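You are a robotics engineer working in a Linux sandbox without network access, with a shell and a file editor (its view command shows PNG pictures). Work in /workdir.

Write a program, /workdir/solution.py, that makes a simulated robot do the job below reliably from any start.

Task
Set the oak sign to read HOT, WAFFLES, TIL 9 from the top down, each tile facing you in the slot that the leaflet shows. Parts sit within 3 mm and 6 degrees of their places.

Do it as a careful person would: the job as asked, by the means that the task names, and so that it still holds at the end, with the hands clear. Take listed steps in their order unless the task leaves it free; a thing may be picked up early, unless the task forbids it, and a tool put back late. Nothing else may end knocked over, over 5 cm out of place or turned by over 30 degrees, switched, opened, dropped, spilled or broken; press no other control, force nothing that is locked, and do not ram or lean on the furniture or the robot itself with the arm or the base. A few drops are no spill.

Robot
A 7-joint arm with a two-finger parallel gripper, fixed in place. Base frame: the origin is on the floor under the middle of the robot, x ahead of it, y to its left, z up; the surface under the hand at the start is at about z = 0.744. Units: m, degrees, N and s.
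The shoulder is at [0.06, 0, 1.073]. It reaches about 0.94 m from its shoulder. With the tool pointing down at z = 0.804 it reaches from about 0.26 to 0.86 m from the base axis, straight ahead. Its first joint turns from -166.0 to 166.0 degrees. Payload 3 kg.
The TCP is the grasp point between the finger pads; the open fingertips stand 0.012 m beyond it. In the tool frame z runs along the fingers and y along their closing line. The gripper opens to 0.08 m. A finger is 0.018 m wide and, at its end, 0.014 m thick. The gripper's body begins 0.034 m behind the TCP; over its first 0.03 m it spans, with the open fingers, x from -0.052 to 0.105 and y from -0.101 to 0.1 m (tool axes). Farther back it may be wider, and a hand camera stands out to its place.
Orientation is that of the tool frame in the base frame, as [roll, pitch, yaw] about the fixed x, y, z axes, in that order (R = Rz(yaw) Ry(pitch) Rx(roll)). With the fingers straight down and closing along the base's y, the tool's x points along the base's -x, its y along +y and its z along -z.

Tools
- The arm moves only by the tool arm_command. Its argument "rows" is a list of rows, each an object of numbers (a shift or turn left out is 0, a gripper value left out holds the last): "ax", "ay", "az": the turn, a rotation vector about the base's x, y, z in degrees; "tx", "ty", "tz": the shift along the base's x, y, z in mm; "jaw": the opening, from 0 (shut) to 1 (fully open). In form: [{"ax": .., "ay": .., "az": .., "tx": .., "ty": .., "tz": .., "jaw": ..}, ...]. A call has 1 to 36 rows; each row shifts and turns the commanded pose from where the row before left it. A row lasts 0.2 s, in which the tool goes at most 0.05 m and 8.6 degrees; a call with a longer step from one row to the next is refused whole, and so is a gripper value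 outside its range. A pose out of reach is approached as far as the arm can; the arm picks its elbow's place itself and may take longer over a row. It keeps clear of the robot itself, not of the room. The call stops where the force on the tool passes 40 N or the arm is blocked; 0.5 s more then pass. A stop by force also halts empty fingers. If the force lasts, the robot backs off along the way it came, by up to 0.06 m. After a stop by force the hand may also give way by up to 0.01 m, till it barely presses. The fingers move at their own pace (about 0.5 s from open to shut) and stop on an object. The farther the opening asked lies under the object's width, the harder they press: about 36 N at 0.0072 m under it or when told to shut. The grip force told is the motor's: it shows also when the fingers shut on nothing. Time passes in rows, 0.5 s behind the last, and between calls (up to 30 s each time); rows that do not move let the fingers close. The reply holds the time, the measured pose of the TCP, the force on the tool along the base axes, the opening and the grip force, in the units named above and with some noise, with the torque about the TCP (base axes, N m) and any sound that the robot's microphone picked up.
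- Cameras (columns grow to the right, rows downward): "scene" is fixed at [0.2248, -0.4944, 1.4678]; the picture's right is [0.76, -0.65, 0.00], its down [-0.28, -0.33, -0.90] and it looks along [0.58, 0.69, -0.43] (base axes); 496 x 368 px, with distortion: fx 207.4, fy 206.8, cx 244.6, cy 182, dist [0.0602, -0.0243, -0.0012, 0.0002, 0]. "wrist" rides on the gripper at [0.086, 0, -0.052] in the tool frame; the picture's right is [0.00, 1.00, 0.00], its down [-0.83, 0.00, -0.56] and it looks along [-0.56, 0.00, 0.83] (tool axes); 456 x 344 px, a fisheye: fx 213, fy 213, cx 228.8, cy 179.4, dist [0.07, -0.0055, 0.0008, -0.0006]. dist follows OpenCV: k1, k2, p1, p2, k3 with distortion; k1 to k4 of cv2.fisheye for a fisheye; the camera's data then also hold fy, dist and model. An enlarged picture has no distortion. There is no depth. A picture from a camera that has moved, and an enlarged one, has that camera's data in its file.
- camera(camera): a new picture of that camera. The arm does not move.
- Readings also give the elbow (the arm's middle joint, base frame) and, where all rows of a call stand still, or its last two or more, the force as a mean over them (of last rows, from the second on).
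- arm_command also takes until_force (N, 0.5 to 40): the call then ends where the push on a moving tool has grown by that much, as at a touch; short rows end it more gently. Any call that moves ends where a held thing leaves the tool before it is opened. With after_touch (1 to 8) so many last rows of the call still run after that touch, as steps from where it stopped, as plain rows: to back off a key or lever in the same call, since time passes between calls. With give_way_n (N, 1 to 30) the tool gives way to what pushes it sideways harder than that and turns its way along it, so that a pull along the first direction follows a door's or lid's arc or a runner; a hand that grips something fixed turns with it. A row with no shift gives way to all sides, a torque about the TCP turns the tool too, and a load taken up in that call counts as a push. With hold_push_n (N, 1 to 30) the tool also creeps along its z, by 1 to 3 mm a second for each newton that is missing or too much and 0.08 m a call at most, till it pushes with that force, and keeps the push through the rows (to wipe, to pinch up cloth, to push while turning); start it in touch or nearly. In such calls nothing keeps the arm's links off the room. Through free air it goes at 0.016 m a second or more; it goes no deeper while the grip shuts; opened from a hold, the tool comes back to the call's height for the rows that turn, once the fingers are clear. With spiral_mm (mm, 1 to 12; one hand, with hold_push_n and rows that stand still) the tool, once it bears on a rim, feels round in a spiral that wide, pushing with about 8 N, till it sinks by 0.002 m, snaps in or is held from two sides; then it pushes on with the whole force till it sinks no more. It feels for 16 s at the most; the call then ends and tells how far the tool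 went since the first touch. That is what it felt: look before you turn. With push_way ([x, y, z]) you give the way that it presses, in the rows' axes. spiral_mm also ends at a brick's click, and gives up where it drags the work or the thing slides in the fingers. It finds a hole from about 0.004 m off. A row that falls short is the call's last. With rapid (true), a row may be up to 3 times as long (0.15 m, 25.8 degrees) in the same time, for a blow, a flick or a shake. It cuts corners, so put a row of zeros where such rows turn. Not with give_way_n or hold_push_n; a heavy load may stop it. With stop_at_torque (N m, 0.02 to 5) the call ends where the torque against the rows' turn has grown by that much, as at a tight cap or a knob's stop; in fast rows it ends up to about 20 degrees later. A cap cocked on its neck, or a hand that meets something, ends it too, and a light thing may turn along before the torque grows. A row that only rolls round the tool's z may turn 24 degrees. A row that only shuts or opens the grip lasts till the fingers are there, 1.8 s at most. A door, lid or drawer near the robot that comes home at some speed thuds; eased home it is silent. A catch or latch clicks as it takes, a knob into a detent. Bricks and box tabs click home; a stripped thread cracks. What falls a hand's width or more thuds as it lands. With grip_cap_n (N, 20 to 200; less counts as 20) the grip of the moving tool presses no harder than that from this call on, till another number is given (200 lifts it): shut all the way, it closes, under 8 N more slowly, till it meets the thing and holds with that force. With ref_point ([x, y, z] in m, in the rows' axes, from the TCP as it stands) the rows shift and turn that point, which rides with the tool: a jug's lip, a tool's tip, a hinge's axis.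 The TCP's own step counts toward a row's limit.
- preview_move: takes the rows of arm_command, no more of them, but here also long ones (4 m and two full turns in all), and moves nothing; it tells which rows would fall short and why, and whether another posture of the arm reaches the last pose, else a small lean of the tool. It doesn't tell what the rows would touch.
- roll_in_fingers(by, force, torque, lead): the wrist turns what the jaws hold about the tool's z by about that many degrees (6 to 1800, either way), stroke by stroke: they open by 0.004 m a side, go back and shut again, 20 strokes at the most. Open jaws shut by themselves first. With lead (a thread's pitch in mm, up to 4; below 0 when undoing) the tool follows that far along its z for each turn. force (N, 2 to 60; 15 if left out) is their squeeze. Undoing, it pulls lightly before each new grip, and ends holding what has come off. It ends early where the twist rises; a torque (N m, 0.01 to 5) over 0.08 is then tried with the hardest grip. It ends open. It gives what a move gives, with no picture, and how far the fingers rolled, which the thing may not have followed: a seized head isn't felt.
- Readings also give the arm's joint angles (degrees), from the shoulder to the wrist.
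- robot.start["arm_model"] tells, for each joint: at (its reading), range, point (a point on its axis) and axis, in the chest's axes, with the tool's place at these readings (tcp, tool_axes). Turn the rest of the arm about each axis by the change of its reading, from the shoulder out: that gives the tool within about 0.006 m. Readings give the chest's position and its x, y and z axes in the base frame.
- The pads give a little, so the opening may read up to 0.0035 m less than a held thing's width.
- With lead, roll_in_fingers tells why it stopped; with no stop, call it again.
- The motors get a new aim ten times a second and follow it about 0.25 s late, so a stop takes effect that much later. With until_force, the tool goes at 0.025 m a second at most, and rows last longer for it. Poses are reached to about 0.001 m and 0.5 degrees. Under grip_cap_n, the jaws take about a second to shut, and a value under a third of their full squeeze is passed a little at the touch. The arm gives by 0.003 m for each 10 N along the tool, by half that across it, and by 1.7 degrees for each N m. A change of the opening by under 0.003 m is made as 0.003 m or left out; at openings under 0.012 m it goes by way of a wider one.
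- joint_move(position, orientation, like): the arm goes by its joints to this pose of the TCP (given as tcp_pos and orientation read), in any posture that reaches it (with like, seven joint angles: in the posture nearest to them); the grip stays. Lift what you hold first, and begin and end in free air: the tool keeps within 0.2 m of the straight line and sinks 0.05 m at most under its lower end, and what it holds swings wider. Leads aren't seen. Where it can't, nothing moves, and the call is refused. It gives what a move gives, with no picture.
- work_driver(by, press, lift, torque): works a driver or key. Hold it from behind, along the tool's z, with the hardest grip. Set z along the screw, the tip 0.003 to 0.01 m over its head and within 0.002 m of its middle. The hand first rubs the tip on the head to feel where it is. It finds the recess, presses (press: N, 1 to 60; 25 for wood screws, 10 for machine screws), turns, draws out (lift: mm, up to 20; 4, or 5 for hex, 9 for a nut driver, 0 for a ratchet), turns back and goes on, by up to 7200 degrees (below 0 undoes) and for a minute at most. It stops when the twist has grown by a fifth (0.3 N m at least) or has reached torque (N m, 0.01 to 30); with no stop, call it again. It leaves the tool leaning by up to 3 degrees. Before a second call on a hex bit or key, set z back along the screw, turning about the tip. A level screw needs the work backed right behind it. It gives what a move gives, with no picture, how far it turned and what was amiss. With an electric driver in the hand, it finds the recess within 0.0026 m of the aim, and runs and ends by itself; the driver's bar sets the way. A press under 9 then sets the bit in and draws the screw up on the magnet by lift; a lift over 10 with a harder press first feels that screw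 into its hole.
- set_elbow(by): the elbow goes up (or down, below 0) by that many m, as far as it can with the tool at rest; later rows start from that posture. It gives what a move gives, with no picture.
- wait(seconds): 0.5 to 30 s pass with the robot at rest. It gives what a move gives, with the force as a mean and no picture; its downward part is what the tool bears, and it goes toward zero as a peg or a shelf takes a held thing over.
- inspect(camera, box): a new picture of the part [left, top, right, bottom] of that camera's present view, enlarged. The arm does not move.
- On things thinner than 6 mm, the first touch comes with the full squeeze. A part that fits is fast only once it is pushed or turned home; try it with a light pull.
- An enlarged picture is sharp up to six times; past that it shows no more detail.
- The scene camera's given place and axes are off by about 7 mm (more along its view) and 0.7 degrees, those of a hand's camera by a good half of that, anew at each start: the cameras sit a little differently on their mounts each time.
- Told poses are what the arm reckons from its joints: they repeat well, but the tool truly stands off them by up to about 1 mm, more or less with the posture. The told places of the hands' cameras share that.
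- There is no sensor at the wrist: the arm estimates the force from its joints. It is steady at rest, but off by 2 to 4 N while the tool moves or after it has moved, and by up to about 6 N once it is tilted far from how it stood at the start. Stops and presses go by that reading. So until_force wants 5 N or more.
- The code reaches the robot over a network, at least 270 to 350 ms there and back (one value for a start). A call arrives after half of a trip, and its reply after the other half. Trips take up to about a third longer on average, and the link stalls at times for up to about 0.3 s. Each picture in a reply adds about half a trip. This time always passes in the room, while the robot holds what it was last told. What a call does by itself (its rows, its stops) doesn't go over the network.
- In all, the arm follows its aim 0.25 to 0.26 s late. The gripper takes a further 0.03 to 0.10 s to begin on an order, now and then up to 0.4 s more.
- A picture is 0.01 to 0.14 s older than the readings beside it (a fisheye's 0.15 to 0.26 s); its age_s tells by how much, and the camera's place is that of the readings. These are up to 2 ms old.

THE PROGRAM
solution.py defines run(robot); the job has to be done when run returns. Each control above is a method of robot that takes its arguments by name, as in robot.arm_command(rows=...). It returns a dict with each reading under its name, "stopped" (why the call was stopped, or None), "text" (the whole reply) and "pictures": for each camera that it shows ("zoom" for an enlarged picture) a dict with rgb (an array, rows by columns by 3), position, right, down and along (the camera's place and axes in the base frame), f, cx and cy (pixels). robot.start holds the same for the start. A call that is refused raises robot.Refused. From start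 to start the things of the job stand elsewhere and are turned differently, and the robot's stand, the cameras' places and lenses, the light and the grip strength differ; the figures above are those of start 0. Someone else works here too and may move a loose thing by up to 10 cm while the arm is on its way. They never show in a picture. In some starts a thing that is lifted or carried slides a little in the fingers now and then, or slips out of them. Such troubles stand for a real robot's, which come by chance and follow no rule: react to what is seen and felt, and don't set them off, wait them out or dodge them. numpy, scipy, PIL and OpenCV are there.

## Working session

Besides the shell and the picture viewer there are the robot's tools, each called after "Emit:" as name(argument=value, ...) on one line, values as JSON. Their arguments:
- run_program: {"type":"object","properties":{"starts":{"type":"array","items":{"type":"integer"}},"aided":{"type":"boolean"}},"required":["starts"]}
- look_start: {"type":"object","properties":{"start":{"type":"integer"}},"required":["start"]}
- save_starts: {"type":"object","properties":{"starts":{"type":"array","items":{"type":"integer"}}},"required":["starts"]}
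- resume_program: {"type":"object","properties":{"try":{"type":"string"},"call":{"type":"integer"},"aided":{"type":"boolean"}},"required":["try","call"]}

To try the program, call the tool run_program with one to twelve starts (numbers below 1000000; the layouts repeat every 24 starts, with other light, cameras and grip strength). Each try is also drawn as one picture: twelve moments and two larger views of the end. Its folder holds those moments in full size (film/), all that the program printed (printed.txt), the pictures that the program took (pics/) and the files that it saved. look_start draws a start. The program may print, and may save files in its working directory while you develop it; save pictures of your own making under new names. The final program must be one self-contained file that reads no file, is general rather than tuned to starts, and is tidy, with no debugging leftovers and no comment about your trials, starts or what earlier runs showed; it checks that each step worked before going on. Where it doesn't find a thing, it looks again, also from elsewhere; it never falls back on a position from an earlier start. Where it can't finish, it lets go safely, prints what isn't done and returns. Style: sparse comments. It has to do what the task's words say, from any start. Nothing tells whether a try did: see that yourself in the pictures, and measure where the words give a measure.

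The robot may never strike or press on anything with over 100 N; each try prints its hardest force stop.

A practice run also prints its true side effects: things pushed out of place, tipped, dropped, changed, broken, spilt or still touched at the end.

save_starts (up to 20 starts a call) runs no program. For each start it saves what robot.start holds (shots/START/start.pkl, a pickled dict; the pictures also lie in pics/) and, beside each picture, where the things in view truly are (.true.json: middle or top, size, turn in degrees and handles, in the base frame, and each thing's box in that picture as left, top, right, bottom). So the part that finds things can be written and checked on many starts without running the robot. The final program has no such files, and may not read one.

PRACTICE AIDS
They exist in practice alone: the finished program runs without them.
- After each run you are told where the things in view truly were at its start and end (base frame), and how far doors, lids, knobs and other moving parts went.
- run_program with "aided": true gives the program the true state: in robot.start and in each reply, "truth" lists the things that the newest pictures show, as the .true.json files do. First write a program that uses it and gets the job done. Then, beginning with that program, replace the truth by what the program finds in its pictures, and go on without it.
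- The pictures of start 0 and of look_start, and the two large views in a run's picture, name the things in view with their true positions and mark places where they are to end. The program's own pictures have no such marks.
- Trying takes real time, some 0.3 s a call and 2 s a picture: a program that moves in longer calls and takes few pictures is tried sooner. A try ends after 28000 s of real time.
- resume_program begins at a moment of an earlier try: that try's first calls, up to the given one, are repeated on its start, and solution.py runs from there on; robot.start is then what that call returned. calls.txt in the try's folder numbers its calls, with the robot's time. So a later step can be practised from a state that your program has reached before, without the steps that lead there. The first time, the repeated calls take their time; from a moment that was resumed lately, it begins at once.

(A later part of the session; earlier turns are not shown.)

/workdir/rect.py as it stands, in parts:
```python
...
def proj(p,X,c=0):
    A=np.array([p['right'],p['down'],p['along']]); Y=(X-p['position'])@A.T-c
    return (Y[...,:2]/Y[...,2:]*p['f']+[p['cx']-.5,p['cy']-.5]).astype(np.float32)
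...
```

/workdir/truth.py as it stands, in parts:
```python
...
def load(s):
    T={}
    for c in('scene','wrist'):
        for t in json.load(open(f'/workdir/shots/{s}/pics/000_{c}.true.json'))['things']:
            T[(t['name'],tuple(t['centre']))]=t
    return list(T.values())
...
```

View /workdir/pics/rect.png

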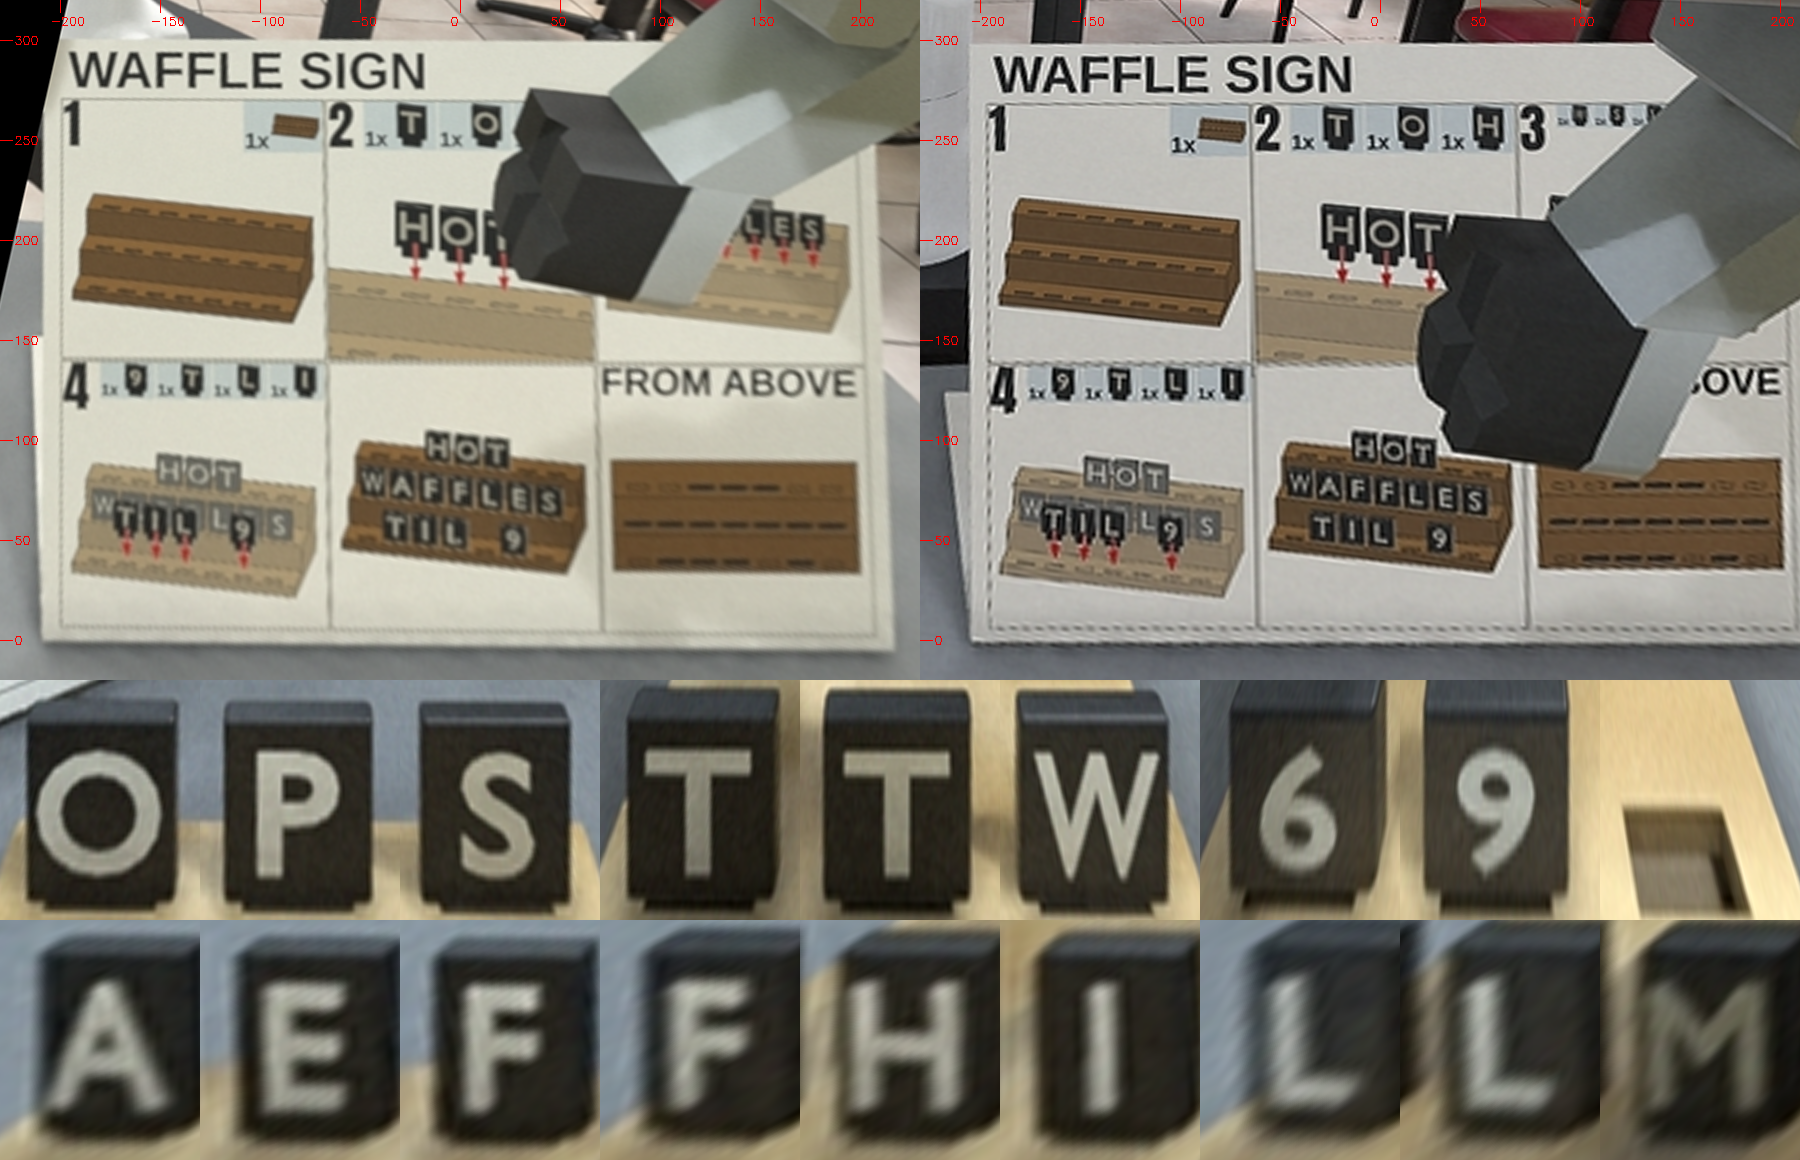

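```bash
cd /workdir; cat > src/a_geom.py <<'E'
"""Sets the oak sign to HOT / WAFFLES / TIL 9, row by row from the top.

Lengths are in metres, angles in degrees, and poses are 4x4 matrices in the base frame.
"""
from dataclasses import dataclass, field
from itertools import product

import cv2
import numpy as np
from numpy.linalg import inv, norm
from scipy.ndimage import map_coordinates
from scipy.optimize import linear_sum_assignment, minimize
from scipy.spatial.transform import Rotation

SIGN = ("  HOT  ", "WAFFLES", " TIL 9 ")  # slot by slot, as on the leaflet
TILE_SET = "AEFFHILLMOPSTTW69"


class Trouble(Exception):
    """A step that did not work."""


# ---------------------------------------------------------------- geometry

def shift(x=0.0, y=0.0, z=0.0):
    pose = np.eye(4)
    pose[:3, 3] = x, y, z
    return pose


def turn(axes, angles):
    pose = np.eye(4)
    pose[:3, :3] = Rotation.from_euler(axes, angles, degrees=True).as_matrix()
    return pose


def level(x, y, z, yaw):
    return shift(x, y, z) @ turn("z", yaw)


def apply(pose, points):
    return np.asarray(points) @ pose[:3, :3].T + pose[:3, 3]


def unit(v):
    return v / np.maximum(norm(v, axis=-1, keepdims=True), 1e-12)


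def dot(a, b):
    return (a * b).sum(-1)


def bearing(v):
    return np.degrees(np.arctan2(v[..., 1], v[..., 0]))


def wrap(angle):
    return (angle + 180) % 360 - 180


def difference(a, b):
    """Shift and rotation vector that lead from pose a to pose b."""
    return b[:3, 3] - a[:3, 3], Rotation.from_matrix(b[:3, :3] @ a[:3, :3].T).as_rotvec(degrees=True)


def blend(a, b, share):
    move, rotation = difference(a, b)
    pose = shift(*(a[:3, 3] + share * move))
    pose[:3, :3] = Rotation.from_rotvec(share * rotation, degrees=True).as_matrix() @ a[:3, :3]
    return pose


def apart(a, b, lever=0.1):
    move, rotation = difference(a, b)
    return np.hypot(norm(move), lever * np.radians(norm(rotation)))


class Boxes:
    """A set of oriented boxes."""

    def __init__(self, frames=(), halves=()):
        self.frames = np.reshape(frames, (-1, 4, 4))
        self.halves = np.reshape(halves, (-1, 3))

    @classmethod
    def spanning(cls, *spans):
        spans = np.reshape(spans, (-1, 3, 2))
        return cls([shift(*middle) for middle in spans.mean(2)], np.ptp(spans, axis=2) / 2)

    def __add__(self, other):
        return Boxes(np.r_[self.frames, other.frames], np.r_[self.halves, other.halves])

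    def at(self, pose):
        return Boxes(pose @ self.frames, self.halves)

    def grown(self, margin):
        return Boxes(self.frames, self.halves + margin)

    def local(self, points):
        axes = self.frames[:, :3, :3]
        flat = points @ axes.transpose(1, 0, 2).reshape(3, -1)
        return flat.reshape(*points.shape[:-1], len(axes), 3) - np.einsum("bi,bij->bj", self.frames[:, :3, 3], axes)

    def distance(self, points):
        return norm(np.maximum(abs(self.local(points)) - self.halves, 0), axis=-1)

    def hide(self, eye, points):
        """Which points are hidden from the eye."""
        start = self.local(np.asarray(eye))
        ray = self.local(points) - start
        ray[abs(ray) < 1e-9] = 1e-9
        a, b = (-self.halves - start) / ray, (self.halves - start) / ray
        enter, leave = np.minimum(a, b).max(-1), np.maximum(a, b).min(-1)
        return ((enter < leave) & (enter < 1) & (leave > 0)).any(-1)

    def gap(self, poses, other, far=0.03):
        """Least distance to the other boxes for each pose of this set (separating axes)."""
        frames = poses[:, None] @ self.frames
        near = other.distance(frames[..., :3, 3]) - norm(self.halves, axis=1)[:, None] < far
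        n, i, j = np.nonzero(near)
        a, b = frames[n, i], other.frames[j]
        axes_a, axes_b = a[:, :3, :3].transpose(0, 2, 1), b[:, :3, :3].transpose(0, 2, 1)
        crossed = np.cross(axes_a[:, :, None], axes_b[:, None]).reshape(-1, 9, 3)
        axes = unit(np.concatenate([axes_a, axes_b, crossed + 1e-7], axis=1))
        gaps = (abs(dot(axes, (b - a)[:, None, :3, 3]))
                - dot(abs(axes @ a[:, :3, :3]), self.halves[i, None])
                - dot(abs(axes @ b[:, :3, :3]), other.halves[j, None]))
        least = np.full(len(poses), far)
        np.minimum.at(least, n, gaps.max(1))
        return least


# ---------------------------------------------------------------- the things
# Each thing's frame has x to its right, y to its back and z up from its foot.

TILE_WIDTH, TILE_THICK, TILE_HEIGHT, TAB = 0.038, 0.007, 0.059, 0.013
TILE_BODY = Boxes.spanning((-0.019, 0.019, -0.0035, 0.0035, TAB, TILE_HEIGHT))
TILE = TILE_BODY + Boxes.spanning((-0.0125, 0.0125, -0.0035, 0.0035, 0, TAB + 0.003))
SLOT_HALF = (0.0135, 0.004)
SHEET = shift(0, -0.0965, 0.002) @ turn("x", 62)
LEAFLET = (Boxes.spanning((-0.21, 0.21, 0, 0.298, -0.003, 0)).at(SHEET)
           + Boxes.spanning((-0.21, 0.21, -0.0965, 0.0965, 0, 0.004), (-0.17, 0.17, 0, 0.07, 0, 0.17)))
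SEEN_FACE = {1: np.eye(4), -1: turn("z", 180)}


@dataclass(eq=False)
class Tile:
    letter: str = "?"
    facing: int = 1  # -1 if it faces its holder's back
    read: bool = False
    likeness: dict = field(default_factory=dict)  # (facing, letter) -> best match so far


class Holder:
    """A wooden body with slots: the stand or a rack."""

    def __init__(self, name, body, mouths, depth, symmetry):
        self.name, self.body, self.depth, self.symmetry = name, body, depth, symmetry
        self.mouths = np.array(mouths)
        self.tiles = {}
        self.pose = self.home = None

    def seat(self, slot):
        return shift(*self.mouths[slot]) @ shift(z=-self.depth)

    def tile_boxes(self, without=None):
        return sum((TILE_BODY.at(self.seat(s)) for s in self.tiles if s != without), Boxes())

    def boxes(self, without=None):
        return self.body + self.tile_boxes(without)


def new_stand():
    body = Boxes.spanning(*[(-0.168, 0.168, 0.025 - 0.05 * row, 0.075, 0, 0.104 - 0.042 * row) for row in range(3)])
    mouths = [(0.044 * column, 0.038 - 0.05 * row, 0.104 - 0.042 * row) for row in range(3) for column in range(-3, 4)]
    return Holder("stand", body, mouths, 0.012, 360)


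def new_rack():
    mouths = [(0.056 * column, -0.07 * row, 0.018) for row in (-1, 0, 1) for column in (-1, 0, 1)]
    rack = Holder("rack", Boxes.spanning((-0.085, 0.085, -0.088, 0.088, 0, 0.018)), mouths, 0.012, 180)
    rack.tiles = {slot: Tile() for slot in range(9)}
    return rack


# ---------------------------------------------------------------- the robot's shape

SHOULDER = np.array([0.06, 0.0, 1.073])
UPPER_ARM, FOREARM, ELBOW_OFFSET, WRIST_OFFSET, TOOL_LENGTH = 0.316, 0.384, 0.0825, 0.088, 0.207
STRETCH = 0.713  # shoulder to wrist, a little short of a straight arm
ROLL_MIDDLE, ROLL_RANGE = -45.0, 160.0
FINGERTIP, FULL_OPENING = 0.012, 0.08
DOWN = turn("x", 180)
PALM = (Boxes.spanning((-0.019, 0.019, -0.101, 0.101, -0.045, -0.034), (-0.025, 0.025, -0.104, 0.104, -0.07, -0.04),
                       (-0.032, 0.032, -0.104, 0.104, -0.13, -0.06), (-0.052, -0.02, -0.03, 0.03, -0.08, -0.043))
        + Boxes.spanning((-0.0125, 0.0125, -0.0125, 0.0125, -0.024, 0)).at(shift(0.086, 0, -0.052) @ turn("y", -34))
        + Boxes.spanning((0.02, 0.09, -0.008, 0.008, -0.09, -0.06)))


def fingers(opening):
    y = opening / 2
    one = Boxes.spanning((-0.009, 0.009, y, y + 0.0145, -0.007, FINGERTIP), (-0.0105, 0.0105, y + 0.007, y + 0.0265, -0.04, -0.006))
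    return one + one.at(turn("z", 180))


def radius(points):
    return norm((points - SHOULDER)[..., :2], axis=-1)


def azimuth(points):
    return bearing(points - SHOULDER)


class Posture:
    """The elbow-up postures for an array of tool poses."""

    def __init__(self, tools):
        x, z = tools[:, :3, 0], tools[:, :3, 2]
        up = np.array([0, 0, 1.0])
        flange = tools[:, :3, 3] - TOOL_LENGTH * z - SHOULDER
        a, b = np.hypot(UPPER_ARM, ELBOW_OFFSET), np.hypot(FOREARM, ELBOW_OFFSET)
        fore = unit(flange * [1, 1, 0])
        for _ in range(8):
            out = unit(fore - dot(fore, z)[:, None] * z)
            wrist = flange - WRIST_OFFSET * out
            ahead = unit(wrist * [1, 1, 0])
            self.stretch = norm(wrist, axis=1)
            d = np.clip(self.stretch, 0.1, a + b - 1e-6)[:, None]
            slope = np.arccos(wrist[:, 2] / self.stretch)[:, None]
            upper = slope - np.arccos((a * a + d * d - b * b) / (2 * a * d))
            lower = slope + np.arccos((b * b + d * d - a * a) / (2 * b * d)) + np.arctan2(ELBOW_OFFSET, FOREARM)
            fore = ahead * np.sin(lower) + up * np.cos(lower)
        elbow = a * (ahead * np.sin(upper) + up * np.cos(upper))
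        left, hinge = np.cross(up, ahead), unit(np.cross(fore, z))
        bend = np.degrees(np.arccos(dot(fore, z)))
        self.roll = wrap(np.degrees(np.arctan2(dot(np.cross(x, out), z), -dot(out, x))) - ROLL_MIDDLE)
        self.elbow = SHOULDER + elbow
        self.possible = ((self.stretch <= STRETCH) & (self.stretch > 0.26) & (abs(self.roll) <= ROLL_RANGE)
                         & (bend > 12) & (bend < 150) & (dot(hinge, left) > 0.1))
        balls = [(wrist, 0.052), (wrist + 0.08 * hinge, 0.052), (wrist - 0.18 * fore + 0.05 * hinge, 0.05)]
        balls += [(flange + t * z, 0.049) for t in (-0.03, 0.02, 0.065)]
        balls += [(wrist - t * fore + 0.085 * hinge, 0.042) for t in (0.06, 0.12)]
        balls += [(wrist - t * fore, 0.065) for t in (0.22, 0.275, 0.33)]
        balls += [(elbow + t * left, 0.068) for t in (-0.055, 0, 0.055)] + [(0.75 * elbow, 0.055)]
        self.balls = SHOULDER + np.stack([middle for middle, _ in balls], axis=1)
        self.radii = np.array([size for _, size in balls])


def clearance(tools, hand, obstacles):
    """Room left round the hand and arm at each tool pose; -1 where the arm cannot take it."""
    tools = np.reshape(tools, (-1, 4, 4))
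    posture = Posture(tools)
    room = np.full(len(tools), -1.0)
    ok = posture.possible
    if ok.any():
        arm = (obstacles.distance(posture.balls[ok]).min(-1) - posture.radii).min(-1)
        room[ok] = np.minimum(arm, hand.gap(tools[ok], obstacles))
    return room


def within_reach(tools):
    """The poses, drawn in toward the shoulder where they lie too far out."""
    tools = np.array(tools).reshape(-1, 4, 4)
    for _ in range(3):
        excess = np.maximum(Posture(tools).stretch - STRETCH + 0.0005, 0)
        tools[:, :2, 3] -= 1.05 * excess[:, None] * unit(tools[:, :2, 3] - SHOULDER[:2])
    return tools


E
cat > src/b_vision.py <<'E'
# ---------------------------------------------------------------- pictures

class View:
    """A picture and its camera."""

    def __init__(self, picture, tool=None, opening=FULL_OPENING):
        self.picture, self.tool, self.opening = picture, tool, opening
        self.camera = shift(*picture["position"])
        axes = np.c_[picture["right"], picture["down"], picture["along"]]
        self.camera[:3, :3] = Rotation.from_matrix(axes).as_matrix()
        self.rgb = cv2.GaussianBlur(np.asarray(picture["rgb"], np.float32), (0, 0), 0.7)
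        red, green, blue = np.moveaxis(self.rgb, 2, 0)
        self.light = 0.5 * red + 0.4 * green + 0.1 * blue
        self.yellow = np.minimum(red, green) - blue
        self.held = Boxes()

    @property
    def eye(self):
        return self.camera[:3, 3]

    def pixels(self, points):
        """Where points, given in the camera's frame, lie in the picture."""
        p = self.picture
        ahead = points[..., 2:] > 0.02
        ray = points[..., :2] / np.where(ahead, points[..., 2:], 1)
        r = np.maximum(norm(ray, axis=-1, keepdims=True), 1e-9)
        if p.get("model") == "fisheye":
            angle = np.arctan(r)
            ray = ray / r * angle * np.polyval([*p["dist"][::-1], 1], angle ** 2)
        elif "dist" in p:
            ray = ray * np.polyval([p["dist"][1], p["dist"][0], 1], np.minimum(r, 1.7) ** 2)
        return np.where(ahead, ray * [p["f"], p.get("fy", p["f"])] + [p["cx"] - 0.5, p["cy"] - 0.5], -99.0)

    def project(self, points):
        return self.pixels(apply(inv(self.camera), points))

    def frames(self, pixels, border=3):
        size = np.array(self.light.shape[::-1])
        inside = ((pixels >= border) & (pixels < size - 1 - border)).all(-1)
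        if self.picture.get("model") == "fisheye":
            inside &= norm(pixels - size / 2, axis=-1) < 0.5 * size[0]
        return inside

    def hand(self):
        return Boxes() if self.tool is None else (PALM.at(shift(z=-0.001)) + fingers(self.opening).grown(0.001) + self.held).at(self.tool)

    def shows(self, points, others=Boxes()):
        shown = self.frames(self.project(points))
        shown[shown] = ~(self.hand() + others).hide(self.eye, points[shown])
        return shown

    def wood(self):
        """1 on wood, 0 off it, and undecided on what is as dark as a tile."""
        tint = self.yellow / (self.light + 15)
        middle = np.median(self.light)
        wood = np.clip((tint - np.median(tint[(self.light > middle) & (tint < 0.15)]) - 0.08) / 0.08, 0, 1)
        return np.where(self.light < 0.45 * middle, np.maximum(wood, 0.5), wood)

    def contrast(self):
        shade = np.log(self.light + 15)
        return np.clip(shade - cv2.GaussianBlur(shade, (0, 0), 14), -0.25, 0.25)


def sample(image, pixels):
    return map_coordinates(image, [pixels[..., 1], pixels[..., 0]], order=1, mode="nearest")


def sweep(views, feature, layers, middle, span, yaws, count=6, step=0.007):
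    """Best places on the table for a pattern, given as (height, points, weights) for each layer."""
    rim = int(max(norm(points, axis=1).max() for _, points, _ in layers) / step) + 2
    half = int(span / step)
    line = step * np.arange(-half - rim, half + rim + 1)
    ground = np.stack(np.meshgrid(line, line, [0.0], indexing="ij"), -1)[:, :, 0] + middle
    images = [feature(view) for view in views]
    maps = []
    for height, _, _ in layers:
        points = ground + [0, 0, height]
        total, seen = 0.0, 0.3
        for view, image in zip(views, images):
            shown = view.shows(points[::2, ::2]).repeat(2, 0).repeat(2, 1)[:len(line), :len(line)]
            total, seen = total + shown * sample(image, view.project(points)), seen + shown
        maps.append(np.float32(total / seen))
    scores = np.zeros((len(yaws), 2 * half + 1, 2 * half + 1), np.float32)
    for score, yaw in zip(scores, yaws):
        for image, (_, points, weights) in zip(maps, layers):
            cells = np.rint(points @ turn("z", yaw)[:2, :2].T / step).astype(int) + rim
            for (i, j), weight in zip(cells, np.float32(weights)):
                score += weight * image[i:i + len(score), j:j + len(score)]
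    places = []
    for _ in range(count):
        k, i, j = np.unravel_index(scores.argmax(), scores.shape)
        places.append(level(*ground[i + rim, j + rim], yaws[k]))
        scores[abs(wrap(yaws - yaws[k])) < 14, max(i - 4, 0):i + 5, max(j - 4, 0):j + 5] = -np.inf
    return places


def likely_places(holder, views, middle, span, count=6):
    layers = []
    for frame, half in zip(holder.body.frames, holder.body.halves):
        grid = np.mgrid[-0.2:0.2:0.01, -0.2:0.2:0.01].reshape(2, -1).T + 0.005
        beyond = (abs(grid) - half[:2]).max(1)
        inner, ring = (beyond < -0.002) & (beyond > -0.035), (beyond > 0.002) & (beyond < 0.023)
        weights = inner / inner.sum() - ring / ring.sum()
        layers.append((2 * half[2] - 0.005, grid[inner | ring] + frame[:2, 3], weights[inner | ring]))
    return sweep(views, View.wood, layers, middle, span, np.arange(0, holder.symmetry, 4.0), count)


# ---------------------------------------------------------------- fitting edges
# An edge point is a row: place (3), tangent (3), way to the brighter side (3), 1 if told by colour.

def edge(a, b, brighter, by_colour=0, spacing=0.004):
    a, b = np.asarray(a, float), np.asarray(b, float)
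    count = max(3, int(norm(b - a) / spacing))
    points = a + np.linspace(0, 1, count + 2)[1:-1, None] * (b - a)
    return np.c_[points, np.tile([*unit(b - a), *brighter, by_colour], (count, 1))]


def outline(boxes, eye, wooden=False):
    """Silhouette of the boxes; those that are not wooden are dark and have rounded edges."""
    rounding = 0.0 if wooden else 0.001
    edges = [np.zeros((0, 10))]
    for frame, half, seen_from in zip(boxes.frames, boxes.halves - rounding, boxes.local(eye)):
        for k, side_i, side_j in product(range(3), (-1, 1), (-1, 1)):
            i, j = (k + 1) % 3, (k + 2) % 3
            if (side_i * seen_from[i] > half[i]) == (side_j * seen_from[j] > half[j]):
                continue
            corner = side_i * half[i] * frame[:3, i] + side_j * half[j] * frame[:3, j]
            out = unit(np.cross(frame[:3, k], frame[:3, 3] + corner - eye))
            out *= np.sign(out @ corner)
            middle, along = frame[:3, 3] + corner + rounding * out, half[k] * frame[:3, k]
            edges.append(edge(middle - along, middle + along, -out if wooden else out, wooden, 0.007 if wooden else 0.004))
    return np.concatenate(edges)


def slot_edges(mouths):
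    x, y = SLOT_HALF
    one = np.concatenate([e for s in (-1, 1) for e in (edge((-x, s * y, 0), (x, s * y, 0), (0, s, 0)),
                                                      edge((s * x, -y, 0), (s * x, y, 0), (s, 0, 0)))])
    return np.concatenate([one[:0]] + [one + np.r_[mouth, np.zeros(7)] for mouth in mouths])


def against_backdrop(edges, eye, boxes, side):
    """The edge points that have none of the boxes before or behind them on one side."""
    beside = edges[:, :3] + side * 0.0012 * edges[:, 6:9]
    return edges[~boxes.hide(eye, eye + 5 * (beside - eye))]


def holder_edges(holder, pose, view, others):
    eye = apply(inv(pose), view.eye)
    tiles = holder.tile_boxes()
    rim = against_backdrop(outline(holder.body, eye, wooden=True), eye, holder.body, -1)
    empty = [mouth for slot, mouth in enumerate(holder.mouths) if slot not in holder.tiles]
    wooden = np.r_[rim, slot_edges(empty)]
    edges = np.r_[wooden[~tiles.grown(0.001).hide(eye, wooden[:, :3])], against_backdrop(outline(tiles, eye), eye, tiles, 1)]
    return edges[view.shows(apply(pose, edges[:, :3]), others + holder.body.grown(-0.0005).at(pose))]


def find_edges(view, relative, edges, reach):
    """For each edge point: the matching pixel within reach along its normal, the normal, and whether there is one."""
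    points = edges[:, :3]
    pixels = view.pixels(apply(relative, points))
    normal = unit(view.pixels(apply(relative, points + 1e-4 * edges[:, 3:6])) - pixels)[:, ::-1] * [-1, 1]
    normal *= np.sign(dot(view.pixels(apply(relative, points + 1e-4 * edges[:, 6:9])) - pixels, normal))[:, None]
    steps = np.arange(-reach - 1.5, reach + 1.6, 0.5)
    line = pixels[:, None] + steps[:, None] * normal[:, None]
    light = sample(view.light, line)
    profile = np.where(edges[:, 9:] > 0, 1.5 * sample(view.yellow, line), light)
    slope = profile[:, 4:] - profile[:, :-4]
    strength = (slope / (light[:, 2:-2] + 20))[:, 1:-1]
    peak = (slope[:, 1:-1] >= slope[:, :-2]) & (slope[:, 1:-1] > slope[:, 2:]) & (strength > 0.07)
    merit = peak * np.sqrt(abs(strength)) * np.exp(-0.7 * (steps[3:-3] / reach) ** 2)
    rows, best = np.arange(len(edges)), merit.argmax(1)
    before, at, after = (slope[rows, best + k] for k in range(3))
    offset = steps[3:-3][best] + 0.25 * np.clip((after - before) / np.maximum(2 * at - before - after, 1e-6), -1, 1)
    return pixels + offset[:, None] * normal, normal, peak.any(1)


@dataclass
class Fit:
    values: np.ndarray
    share: float  # of the expected edge points, those that were found in place
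    count: int
    doubt: np.ndarray


def fit_edges(parts, spread, reaches, start=None):
    """Adjusts values until the parts, each (view, edges(values), pose in the camera(values)), match their pictures."""
    spread = np.array(spread, float)
    values = np.zeros(len(spread)) if start is None else np.array(start, float)
    for stage, reach in enumerate(reaches):
        if stage % 2 == 0:
            edges = [edges_at(values) for _, edges_at, _ in parts]
        found = [find_edges(view, place(values), e, reach) for (view, _, place), e in zip(parts, edges)]
        exists = np.concatenate([f[2] for f in found])
        trust = exists * np.where(np.concatenate(edges)[:, 9] > 0, 1.0 if reach > 4 else 0.3, 1.0)

        def misses(v):
            return np.concatenate([dot(view.pixels(apply(place(v), e[:, :3])) - pixels, normal)
                                   for (view, _, place), e, (pixels, normal, _) in zip(parts, edges, found)])

        miss = misses(values)
        slopes = np.stack([(misses(values + 1e-3 * d) - miss) / 1e-3 for d in np.diag(spread)], axis=1)
        change = np.zeros(len(spread))
        for scale in reach * np.array([1, 0.5, 0.3, 0.2, 0.2]):
            weighted = slopes.T * (trust / (1 + ((miss + slopes @ change) / scale) ** 2))
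            firmness = weighted @ slopes + np.eye(len(spread))
            change = -np.linalg.solve(firmness, weighted @ miss + values / spread)
        values = values + change * spread
    good = exists & (abs(misses(values)) < 1.2)
    return Fit(values, good.sum() / max(len(good), 1), good.sum(), np.sqrt(np.diag(inv(firmness))) * spread)


def fit_holder(holder, guess, views, others=Boxes(), height_doubt=0.001, reaches=(10, 7, 5, 3, 2)):
    def part(view):
        return (view, lambda v: holder_edges(holder, guess @ level(*v), view, others),
                lambda v: inv(view.camera) @ guess @ level(*v))

    fit = fit_edges([part(view) for view in views], (0.02, 0.02, height_doubt, 10), reaches)
    return guess @ level(*fit.values), fit


def pad_edges(opening):
    y = opening / 2
    one = np.concatenate([edge((0.00875, y + 0.002, 0.0098), (0.00875, y + 0.007, 0.0098), (0, 0, 1), spacing=0.0004),
                          edge((0.00875, y + 0.0095, -0.004), (0.00875, y + 0.0095, 0.008), (0, 1, 0), spacing=0.0004),
                          edge((0.007, y + 0.0086, -0.0053), (-0.007, y + 0.0086, -0.0053), (0, 1, 0), spacing=0.0004),
                          edge((-0.00875, y + 0.0015, -0.0053), (-0.00875, y + 0.007, -0.0053), (0, 0, -1), spacing=0.0004)])
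    return np.r_[one, one * [1, -1, 1, 1, -1, 1, 1, -1, 1, 1]]


def fit_mount(mount, stand, views):
    """Finds how the camera sits on the hand, from the finger pads and the stand as the views show them."""
    def seated(v):
        return mount @ shift(*v[:3]) @ turn("xyz", np.r_[v, 0, 0, 0][3:6])

    def pads(view):
        return view, lambda v: pad_edges(view.opening), lambda v: inv(seated(v))

    def slots(view):
        return (view, lambda v: holder_edges(stand, pose, view, Boxes()),
                lambda v: inv(view.tool @ seated(v)) @ pose @ level(*v[6:]))

    tries = [fit_edges([pads(view) for view in views], [0.005] * 3, (10, 6, 3, 2), start)
             for start in product((-0.005, 0, 0.005), (-0.005, 0, 0.005), (-0.004, 0.004))]
    mount = seated(max(tries, key=lambda fit: fit.share).values)
    for view in views:
        view.camera = view.tool @ mount
    pose, _ = fit_holder(stand, stand.pose, views, height_doubt=0.02)
    fit = fit_edges([part(view) for view in views for part in (pads, slots)],
                    [0.003] * 3 + [0.5] * 3 + [0.01] * 3 + [3], (5, 3, 2, 2))
    return seated(fit.values), pose @ level(*fit.values[6:]), fit


# ---------------------------------------------------------------- print: the leaflet and the letters

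def leaflet_print():
    """Points on the sheet and how light they are."""
    sheet = np.ones((298, 420), np.float32)
    patches = [(0.7, -66, 66, 139, 180), (0.7, 72, 193, 159, 208), (0.65, -190, -75, 28, 82), (0.55, -195, -17, 275, 293),
               (0.55, 71, 198, 121, 135), (0.65, -198, -72, 120, 138), (0.6, -93, 80, 246, 267), (0.75, 85, 198, 256, 268),
               (0.3, -32, 35, 190, 217), (0.3, 82, 182, 197, 217), (0.4, -174, -100, 50, 68), (0.2, 76, 199, 34, 89),
               (0.2, -189, -132, 168, 220), (0.2, -132, -76, 161, 214), (0.2, -54, 3, 43, 97), (0.2, 3, 60, 36, 91)]
    for shade, left, right, bottom, top in patches:
        sheet[bottom:top, 210 + left:210 + right] = shade
    rows, columns = np.mgrid[9:298:14, 7:420:14]
    points = np.stack([columns - 210, rows, 0 * rows], -1) / 1000
    return apply(SHEET, points), cv2.GaussianBlur(sheet, (0, 0), 3)[rows, columns]


def correlation(a, b):
    a, b = a - a.mean(), b - b.mean()
    return (a * b).sum() / max(norm(a) * norm(b), 1e-9)


def fit_leaflet(views, middle, span):
    """The leaflet's pose and how well its print matches in the best view."""
    points, shades = leaflet_print()
    layers = [(row[0, 2], row[:, :2], shade - shades.mean()) for row, shade in zip(points, shades)]
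    points, shades = points.reshape(-1, 3), shades.ravel()
    images = [np.log(cv2.GaussianBlur(view.light, (0, 0), 1.5) + 15) for view in views]
    best = None, 0.0
    for guess in sweep(views, View.contrast, layers, middle, span, np.arange(0, 360, 5.0), step=0.01):
        usable = []
        for view, image in zip(views, images):
            shown = view.shows(apply(guess, points))
            if shown.mean() > 0.45 and unit(apply(inv(guess @ SHEET @ shift(y=0.15)), view.eye))[2] > 0.2:
                usable.append((view, image, shown))

        def matches(v):
            placed = apply(guess @ level(v[0] / 100, v[1] / 100, 0, 2 * v[2]), points)
            return np.array([correlation(sample(image, view.project(placed[shown])), shades[shown])
                             for view, image, shown in usable])

        if usable:
            v = minimize(lambda v: -(matches(v) ** 3).sum(), np.zeros(3), method="Nelder-Mead",
                         options={"initial_simplex": np.r_[np.eye(3), -np.ones((1, 3)) / 2], "xatol": 0.03, "fatol": 0.01}).x
            if matches(v).max() > best[1]:
                best = guess @ level(v[0] / 100, v[1] / 100, 0, 2 * v[2]), matches(v).max()
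    return best


def draw_glyphs():
    """Each character as a picture of two pixels to the millimetre, from strokes about its middle."""
    def arc(x, y, rx, ry, start, end):
        angles = np.radians(np.linspace(start, end, 20))
        return list(zip(x + rx * np.cos(angles), y + ry * np.sin(angles)))

    six = [arc(0, -6, 7, 7, 0, 360), [(-7, -5), (-5, 4), (3, 13.5)]]
    strokes = {
        "A": [[(-12, -15), (0, 14), (12, -15)], [(-7, -6), (7, -6)]],
        "E": [[(8, 13), (-6, 13), (-6, -13), (8, -13)], [(-6, 0), (7, 0)]],
        "F": [[(7, 13), (-6, 13), (-6, -15)], [(-6, 0), (6, 0)]],
        "H": [[(-10, -15), (-10, 15)], [(10, -15), (10, 15)], [(-10, 0), (10, 0)]],
        "I": [[(0, -15), (0, 15)]],
        "L": [[(-6, 15), (-6, -13), (8, -13)]],
        "M": [[(-12, -15), (-12, 15), (0, -2), (12, 15), (12, -15)]],
        "O": [arc(0, 0, 13, 13, 0, 360)],
        "P": [[(-7, -15), (-7, 13)] + arc(1, 6.5, 6.5, 6.5, 90, -90) + [(-7, 0)]],
        "S": [arc(0.5, 7, 7, 6, 40, 240) + arc(-0.5, -7, 7, 6, 60, -145)],
        "T": [[(-11, 13), (11, 13)], [(0, 13), (0, -15)]],
        "W": [[(-13, 15), (-6.5, -12), (0, 13), (6.5, -12), (13, 15)]],
        "6": six,
        "9": [[(-x, -y) for x, y in line] for line in six],
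    }
    glyphs = {}
    for letter, lines in strokes.items():
        image = np.zeros((76, 64), np.uint8)
        cv2.polylines(image, [np.int32(np.array(line) * [2, -2] + [32, 38]) for line in lines], False, 255, 9)
        image[:7] = image[-7:] = 0
        glyphs[letter] = cv2.GaussianBlur(np.float32(image), (0, 0), 1.8)
    return glyphs


GLYPHS = draw_glyphs()
FACE = np.stack(np.meshgrid(np.arange(-38, 38) / 2000, [-TILE_THICK / 2], 0.036 - np.arange(-45, 45) / 2000), -1)[0].transpose(1, 0, 2)
FACE_CORNERS = np.array([(x, -0.0045, z) for x in (-0.013, 0, 0.013) for z in (0.022, 0.05)])


def read_face(view, pose, others):
    """How much the front of a tile at this pose looks like each character; empty if it is not in sight."""
    if unit(apply(inv(pose), view.eye) - FACE.mean((0, 1)))[1] > -0.25 or not view.shows(apply(pose, FACE_CORNERS), others).all():
        return {}
    face = sample(view.light - np.maximum(view.yellow, 0), view.project(apply(pose, FACE)))
    dark, bright = np.percentile(face[14:-14, 10:-10], (20, 92))
    printed = np.clip((bright + 10) / (dark + 10) - 1, 0, 0.5) / 0.5
    return {letter: printed * cv2.matchTemplate(np.float32(face), glyph, cv2.TM_CCOEFF_NORMED).max()
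            for letter, glyph in GLYPHS.items()}


E
cat > t1.py <<'E'
exec(open('src/a_geom.py').read()+open('src/b_vision.py').read())
import pickle,time,truth
np.set_printoptions(precision=2,suppress=True,linewidth=200)
MOUNT=shift(.0862,-.0019,-.0515); MOUNT[:3,:3]=Rotation.from_matrix(np.c_[[0,1,0],[-.827,0,-.5622],[-.5622,0,.827]]).as_matrix()
def mk(p,wrist):
    v=View(p)
    if wrist: v.tool=v.camera@inv(MOUNT)
    return v
def tp(s):
    T=truth.load(s); z=T[0]['foot_top_z'][0]; g=lambda t:level(*t['centre'][:2],z,t['yaw'])
    lf=[g(t) for t in T if 'leaflet' in t['name']]
    return g(T[0]),[g([t for t in T if t['name']=='letter h tile'][0]),g([t for t in T if t['name']=='letter t tile'][1])],lf[0] if lf else None
def err(a,b): m,r=difference(a,b); return np.r_[m*1000,r[2]]
if __name__=='__main__':
  for s in (13,1,5):
    L=pickle.load(open(f'runs/008_start{s}/log.pkl','rb')); V=[mk(r['pictures']['zoom'],1) for t,r in L if t=='cal']
    for sel in ([0,2,6],[1,4,7],range(9)):
        st=new_stand(); st.pose=tp(s)[0]; t=time.time()
        m,p,f=fit_mount(MOUNT,st,[V[i] for i in sel]); print(s,m[:3,3]*1000,difference(MOUNT,m)[1],err(st.pose,p),round(f.share,2),round(time.time()-t,1))
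    G=[r for t,r in L if t=='go']; P=Posture(np.array([shift(*g['tcp_pos'])@turn('xyz',g['orientation']) for g in G[12:14]])); print(P.roll+ROLL_MIDDLE,P.elbow[0]*1000,G[12]['elbow'],G[12]['joint angles'][6])
  for s in (7,16,18,22,23,6):
    L=pickle.load(open(f'runs/009_start{s}/log.pkl','rb')); V=[mk(p,c=='wrist') for t,r in L if t=='wide' for c,p in r['pictures'].items()]
    S,Rk,Lf=tp(s); st=new_stand(); t=time.time()
    C=likely_places(st,V,np.array([.5,0,.744]),.9,4); o=[fit_holder(st,c,[V[5]],height_doubt=.02) for c in C]; print(s,'stand',err(S,C[0]),[round(f.share,2) for p,f in o],err(S,max(o,key=lambda x:x[1].share)[0]),round(time.time()-t,1))
    rk=new_rack(); C=likely_places(rk,V,S[:3,3],.65,8); o=[fit_holder(rk,c,[v for v in V if v.tool is not None]) for c in C]
    print('  ',[(int(np.argmin([norm(err(r,p)[:2]) for r in Rk])),int(min(norm(err(r,p)[:2]) for r in Rk)),round(float(f.share),2)) for p,f in o],round(time.time()-t,1))
    p,m=fit_leaflet(V,S[:3,3],.75); print('   leaflet',p[:2,3]*1000,bearing(p[:3,0]),m,err(Lf,p) if Lf is not None else '',round(time.time()-t,1))
E
python t1.py
```

```text
13 [ 83.17  -0.93 -56.23] [-0.05  0.08 -0.09] [0. 0. 0. 0.] 0.99 0.4
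13 [ 83.15  -1.05 -56.26] [-0.08  0.09 -0.14] [0. 0. 0. 0.] 0.91 0.4
13 [ 83.13  -1.17 -56.28] [-0.11  0.11 -0.18] [0. 0. 0. 0.] 0.95 1.0
[-20.12 -20.11] [ 161.87   71.41 1374.97] [0.162, 0.071, 1.375] -20.1
1 [ 84.88   2.21 -52.34] [ 0.18 -0.03  0.09] [-0.19  0.31 -0.65 -0.05] 0.97 0.4
1 [ 84.9    2.12 -52.35] [ 0.16 -0.03  0.07] [-0.14  0.25 -0.64 -0.01] 0.95 0.4
1 [ 84.87   2.23 -52.38] [ 0.17 -0.01  0.12] [-0.17  0.36 -0.62 -0.07] 0.95 1.2
[-19.78 -19.78] [ 140.66  -58.63 1384.  ] [0.138, -0.062, 1.384] -19.0
5 [ 87.6    2.42 -53.61] [-0.19 -0.06  0.16] [0. 0. 0. 0.] 1.0 0.3
5 [ 87.6    2.13 -53.68] [-0.27 -0.03  0.04] [0. 0. 0. 0.] 0.94 0.4
5 [ 87.56   2.09 -53.7 ] [-0.28 -0.01  0.03] [0. 0. 0. 0.] 0.97 1.0
[-19.66 -19.66] [ 101.29   39.85 1394.51] [0.1011, 0.04, 1.394] -19.9
7 stand [ 1. -1. -4.  1.] [np.float64(1.0), np.float64(0.23), np.float64(0.91), np.float64(0.77)] [ 2.46  3.08 -2.5  -0.25] 2.9
   [(1, 2, 0.81), (1, 1, 0.23), (1, 3, 0.19), (1, 2, 0.81), (1, 2, 0.81), (1, 12, 0.13), (1, 2, 0.81), (0, 250, 0.15)] 4.2
   leaflet [ 442.98 -313.56] 176.26555125839462 0.8659527  6.1
16 stand [-2.  0.  0. -2.] [np.float64(1.0), np.float64(0.75), np.float64(0.75), np.float64(0.17)] [ 3.03  1.15 -2.12  0.03] 2.9
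   [(1, 2, 0.8), (1, 2, 0.24), (0, 3, 0.91), (1, 2, 0.8), (0, 3, 0.29), (1, 1, 0.2), (1, 2, 0.8), (1, 11, 0.13)] 4.5
   leaflet [214.09 448.78] 143.57768090138953 0.88457507 [-1.91 -4.22  0.   -0.42] 6.5
18 stand [-3.  2.  0. -1.] [np.float64(1.0), np.float64(0.76), np.float64(0.42), np.float64(0.76)] [-0.29  4.    6.83 -0.11] 2.5
   [(1, 2, 0.72), (1, 4, 0.22), (0, 3, 0.72), (0, 2, 0.2), (0, 3, 0.72), (1, 2, 0.72), (0, 3, 0.18), (1, 2, 0.72)] 4.0
   leaflet [301.87 360.96] 147.06960121344576 0.88757575 [-9.13 -5.04  0.    0.07] 6.3
22 stand [-0.  3.  9. -1.] [np.float64(1.0), np.float64(0.36), np.float64(0.76), np.float64(0.75)] [ 5.25  6.47 -0.83  0.15] 3.0
   [(0, 9, 0.25), (0, 4, 0.49), (0, 4, 0.49), (0, 4, 0.16), (0, 6, 0.2), (0, 5, 0.54), (1, 3, 0.55), (1, 3, 0.17)] 4.4
   leaflet [433.11  66.44] 73.42108551663735 0.9059489  6.8
23 stand [-9. -3. -2. -1.] [np.float64(1.0), np.float64(0.42), np.float64(0.75), np.float64(0.76)] [ 2.4   1.19 -4.96 -0.53] 3.1
   [(0, 3, 0.25), (0, 3, 0.76), (0, 2, 0.26), (1, 4, 0.7), (1, 3, 0.24), (1, 2, 0.22), (1, 4, 0.7), (0, 3, 0.76)] 4.5
   leaflet [392.1  230.88] 89.5553924297565 0.9283869 [-0.9   1.88  0.    0.56] 6.9
6 stand [ -3. -13.  -1.  -1.] [np.float64(1.0), np.float64(0.28), np.float64(0.81), np.float64(0.19)] [ 5.66 -4.03  3.63 -0.18] 3.0
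   [(0, 4, 0.2), (0, 7, 0.58), (0, 7, 0.58), (1, 1, 0.57), (1, 2, 0.22), (0, 3, 0.16), (0, 8, 0.2), (0, 7, 0.58)] 4.6
   leaflet [159.85 571.74] 136.132992445591 0.8862299  6.8
```

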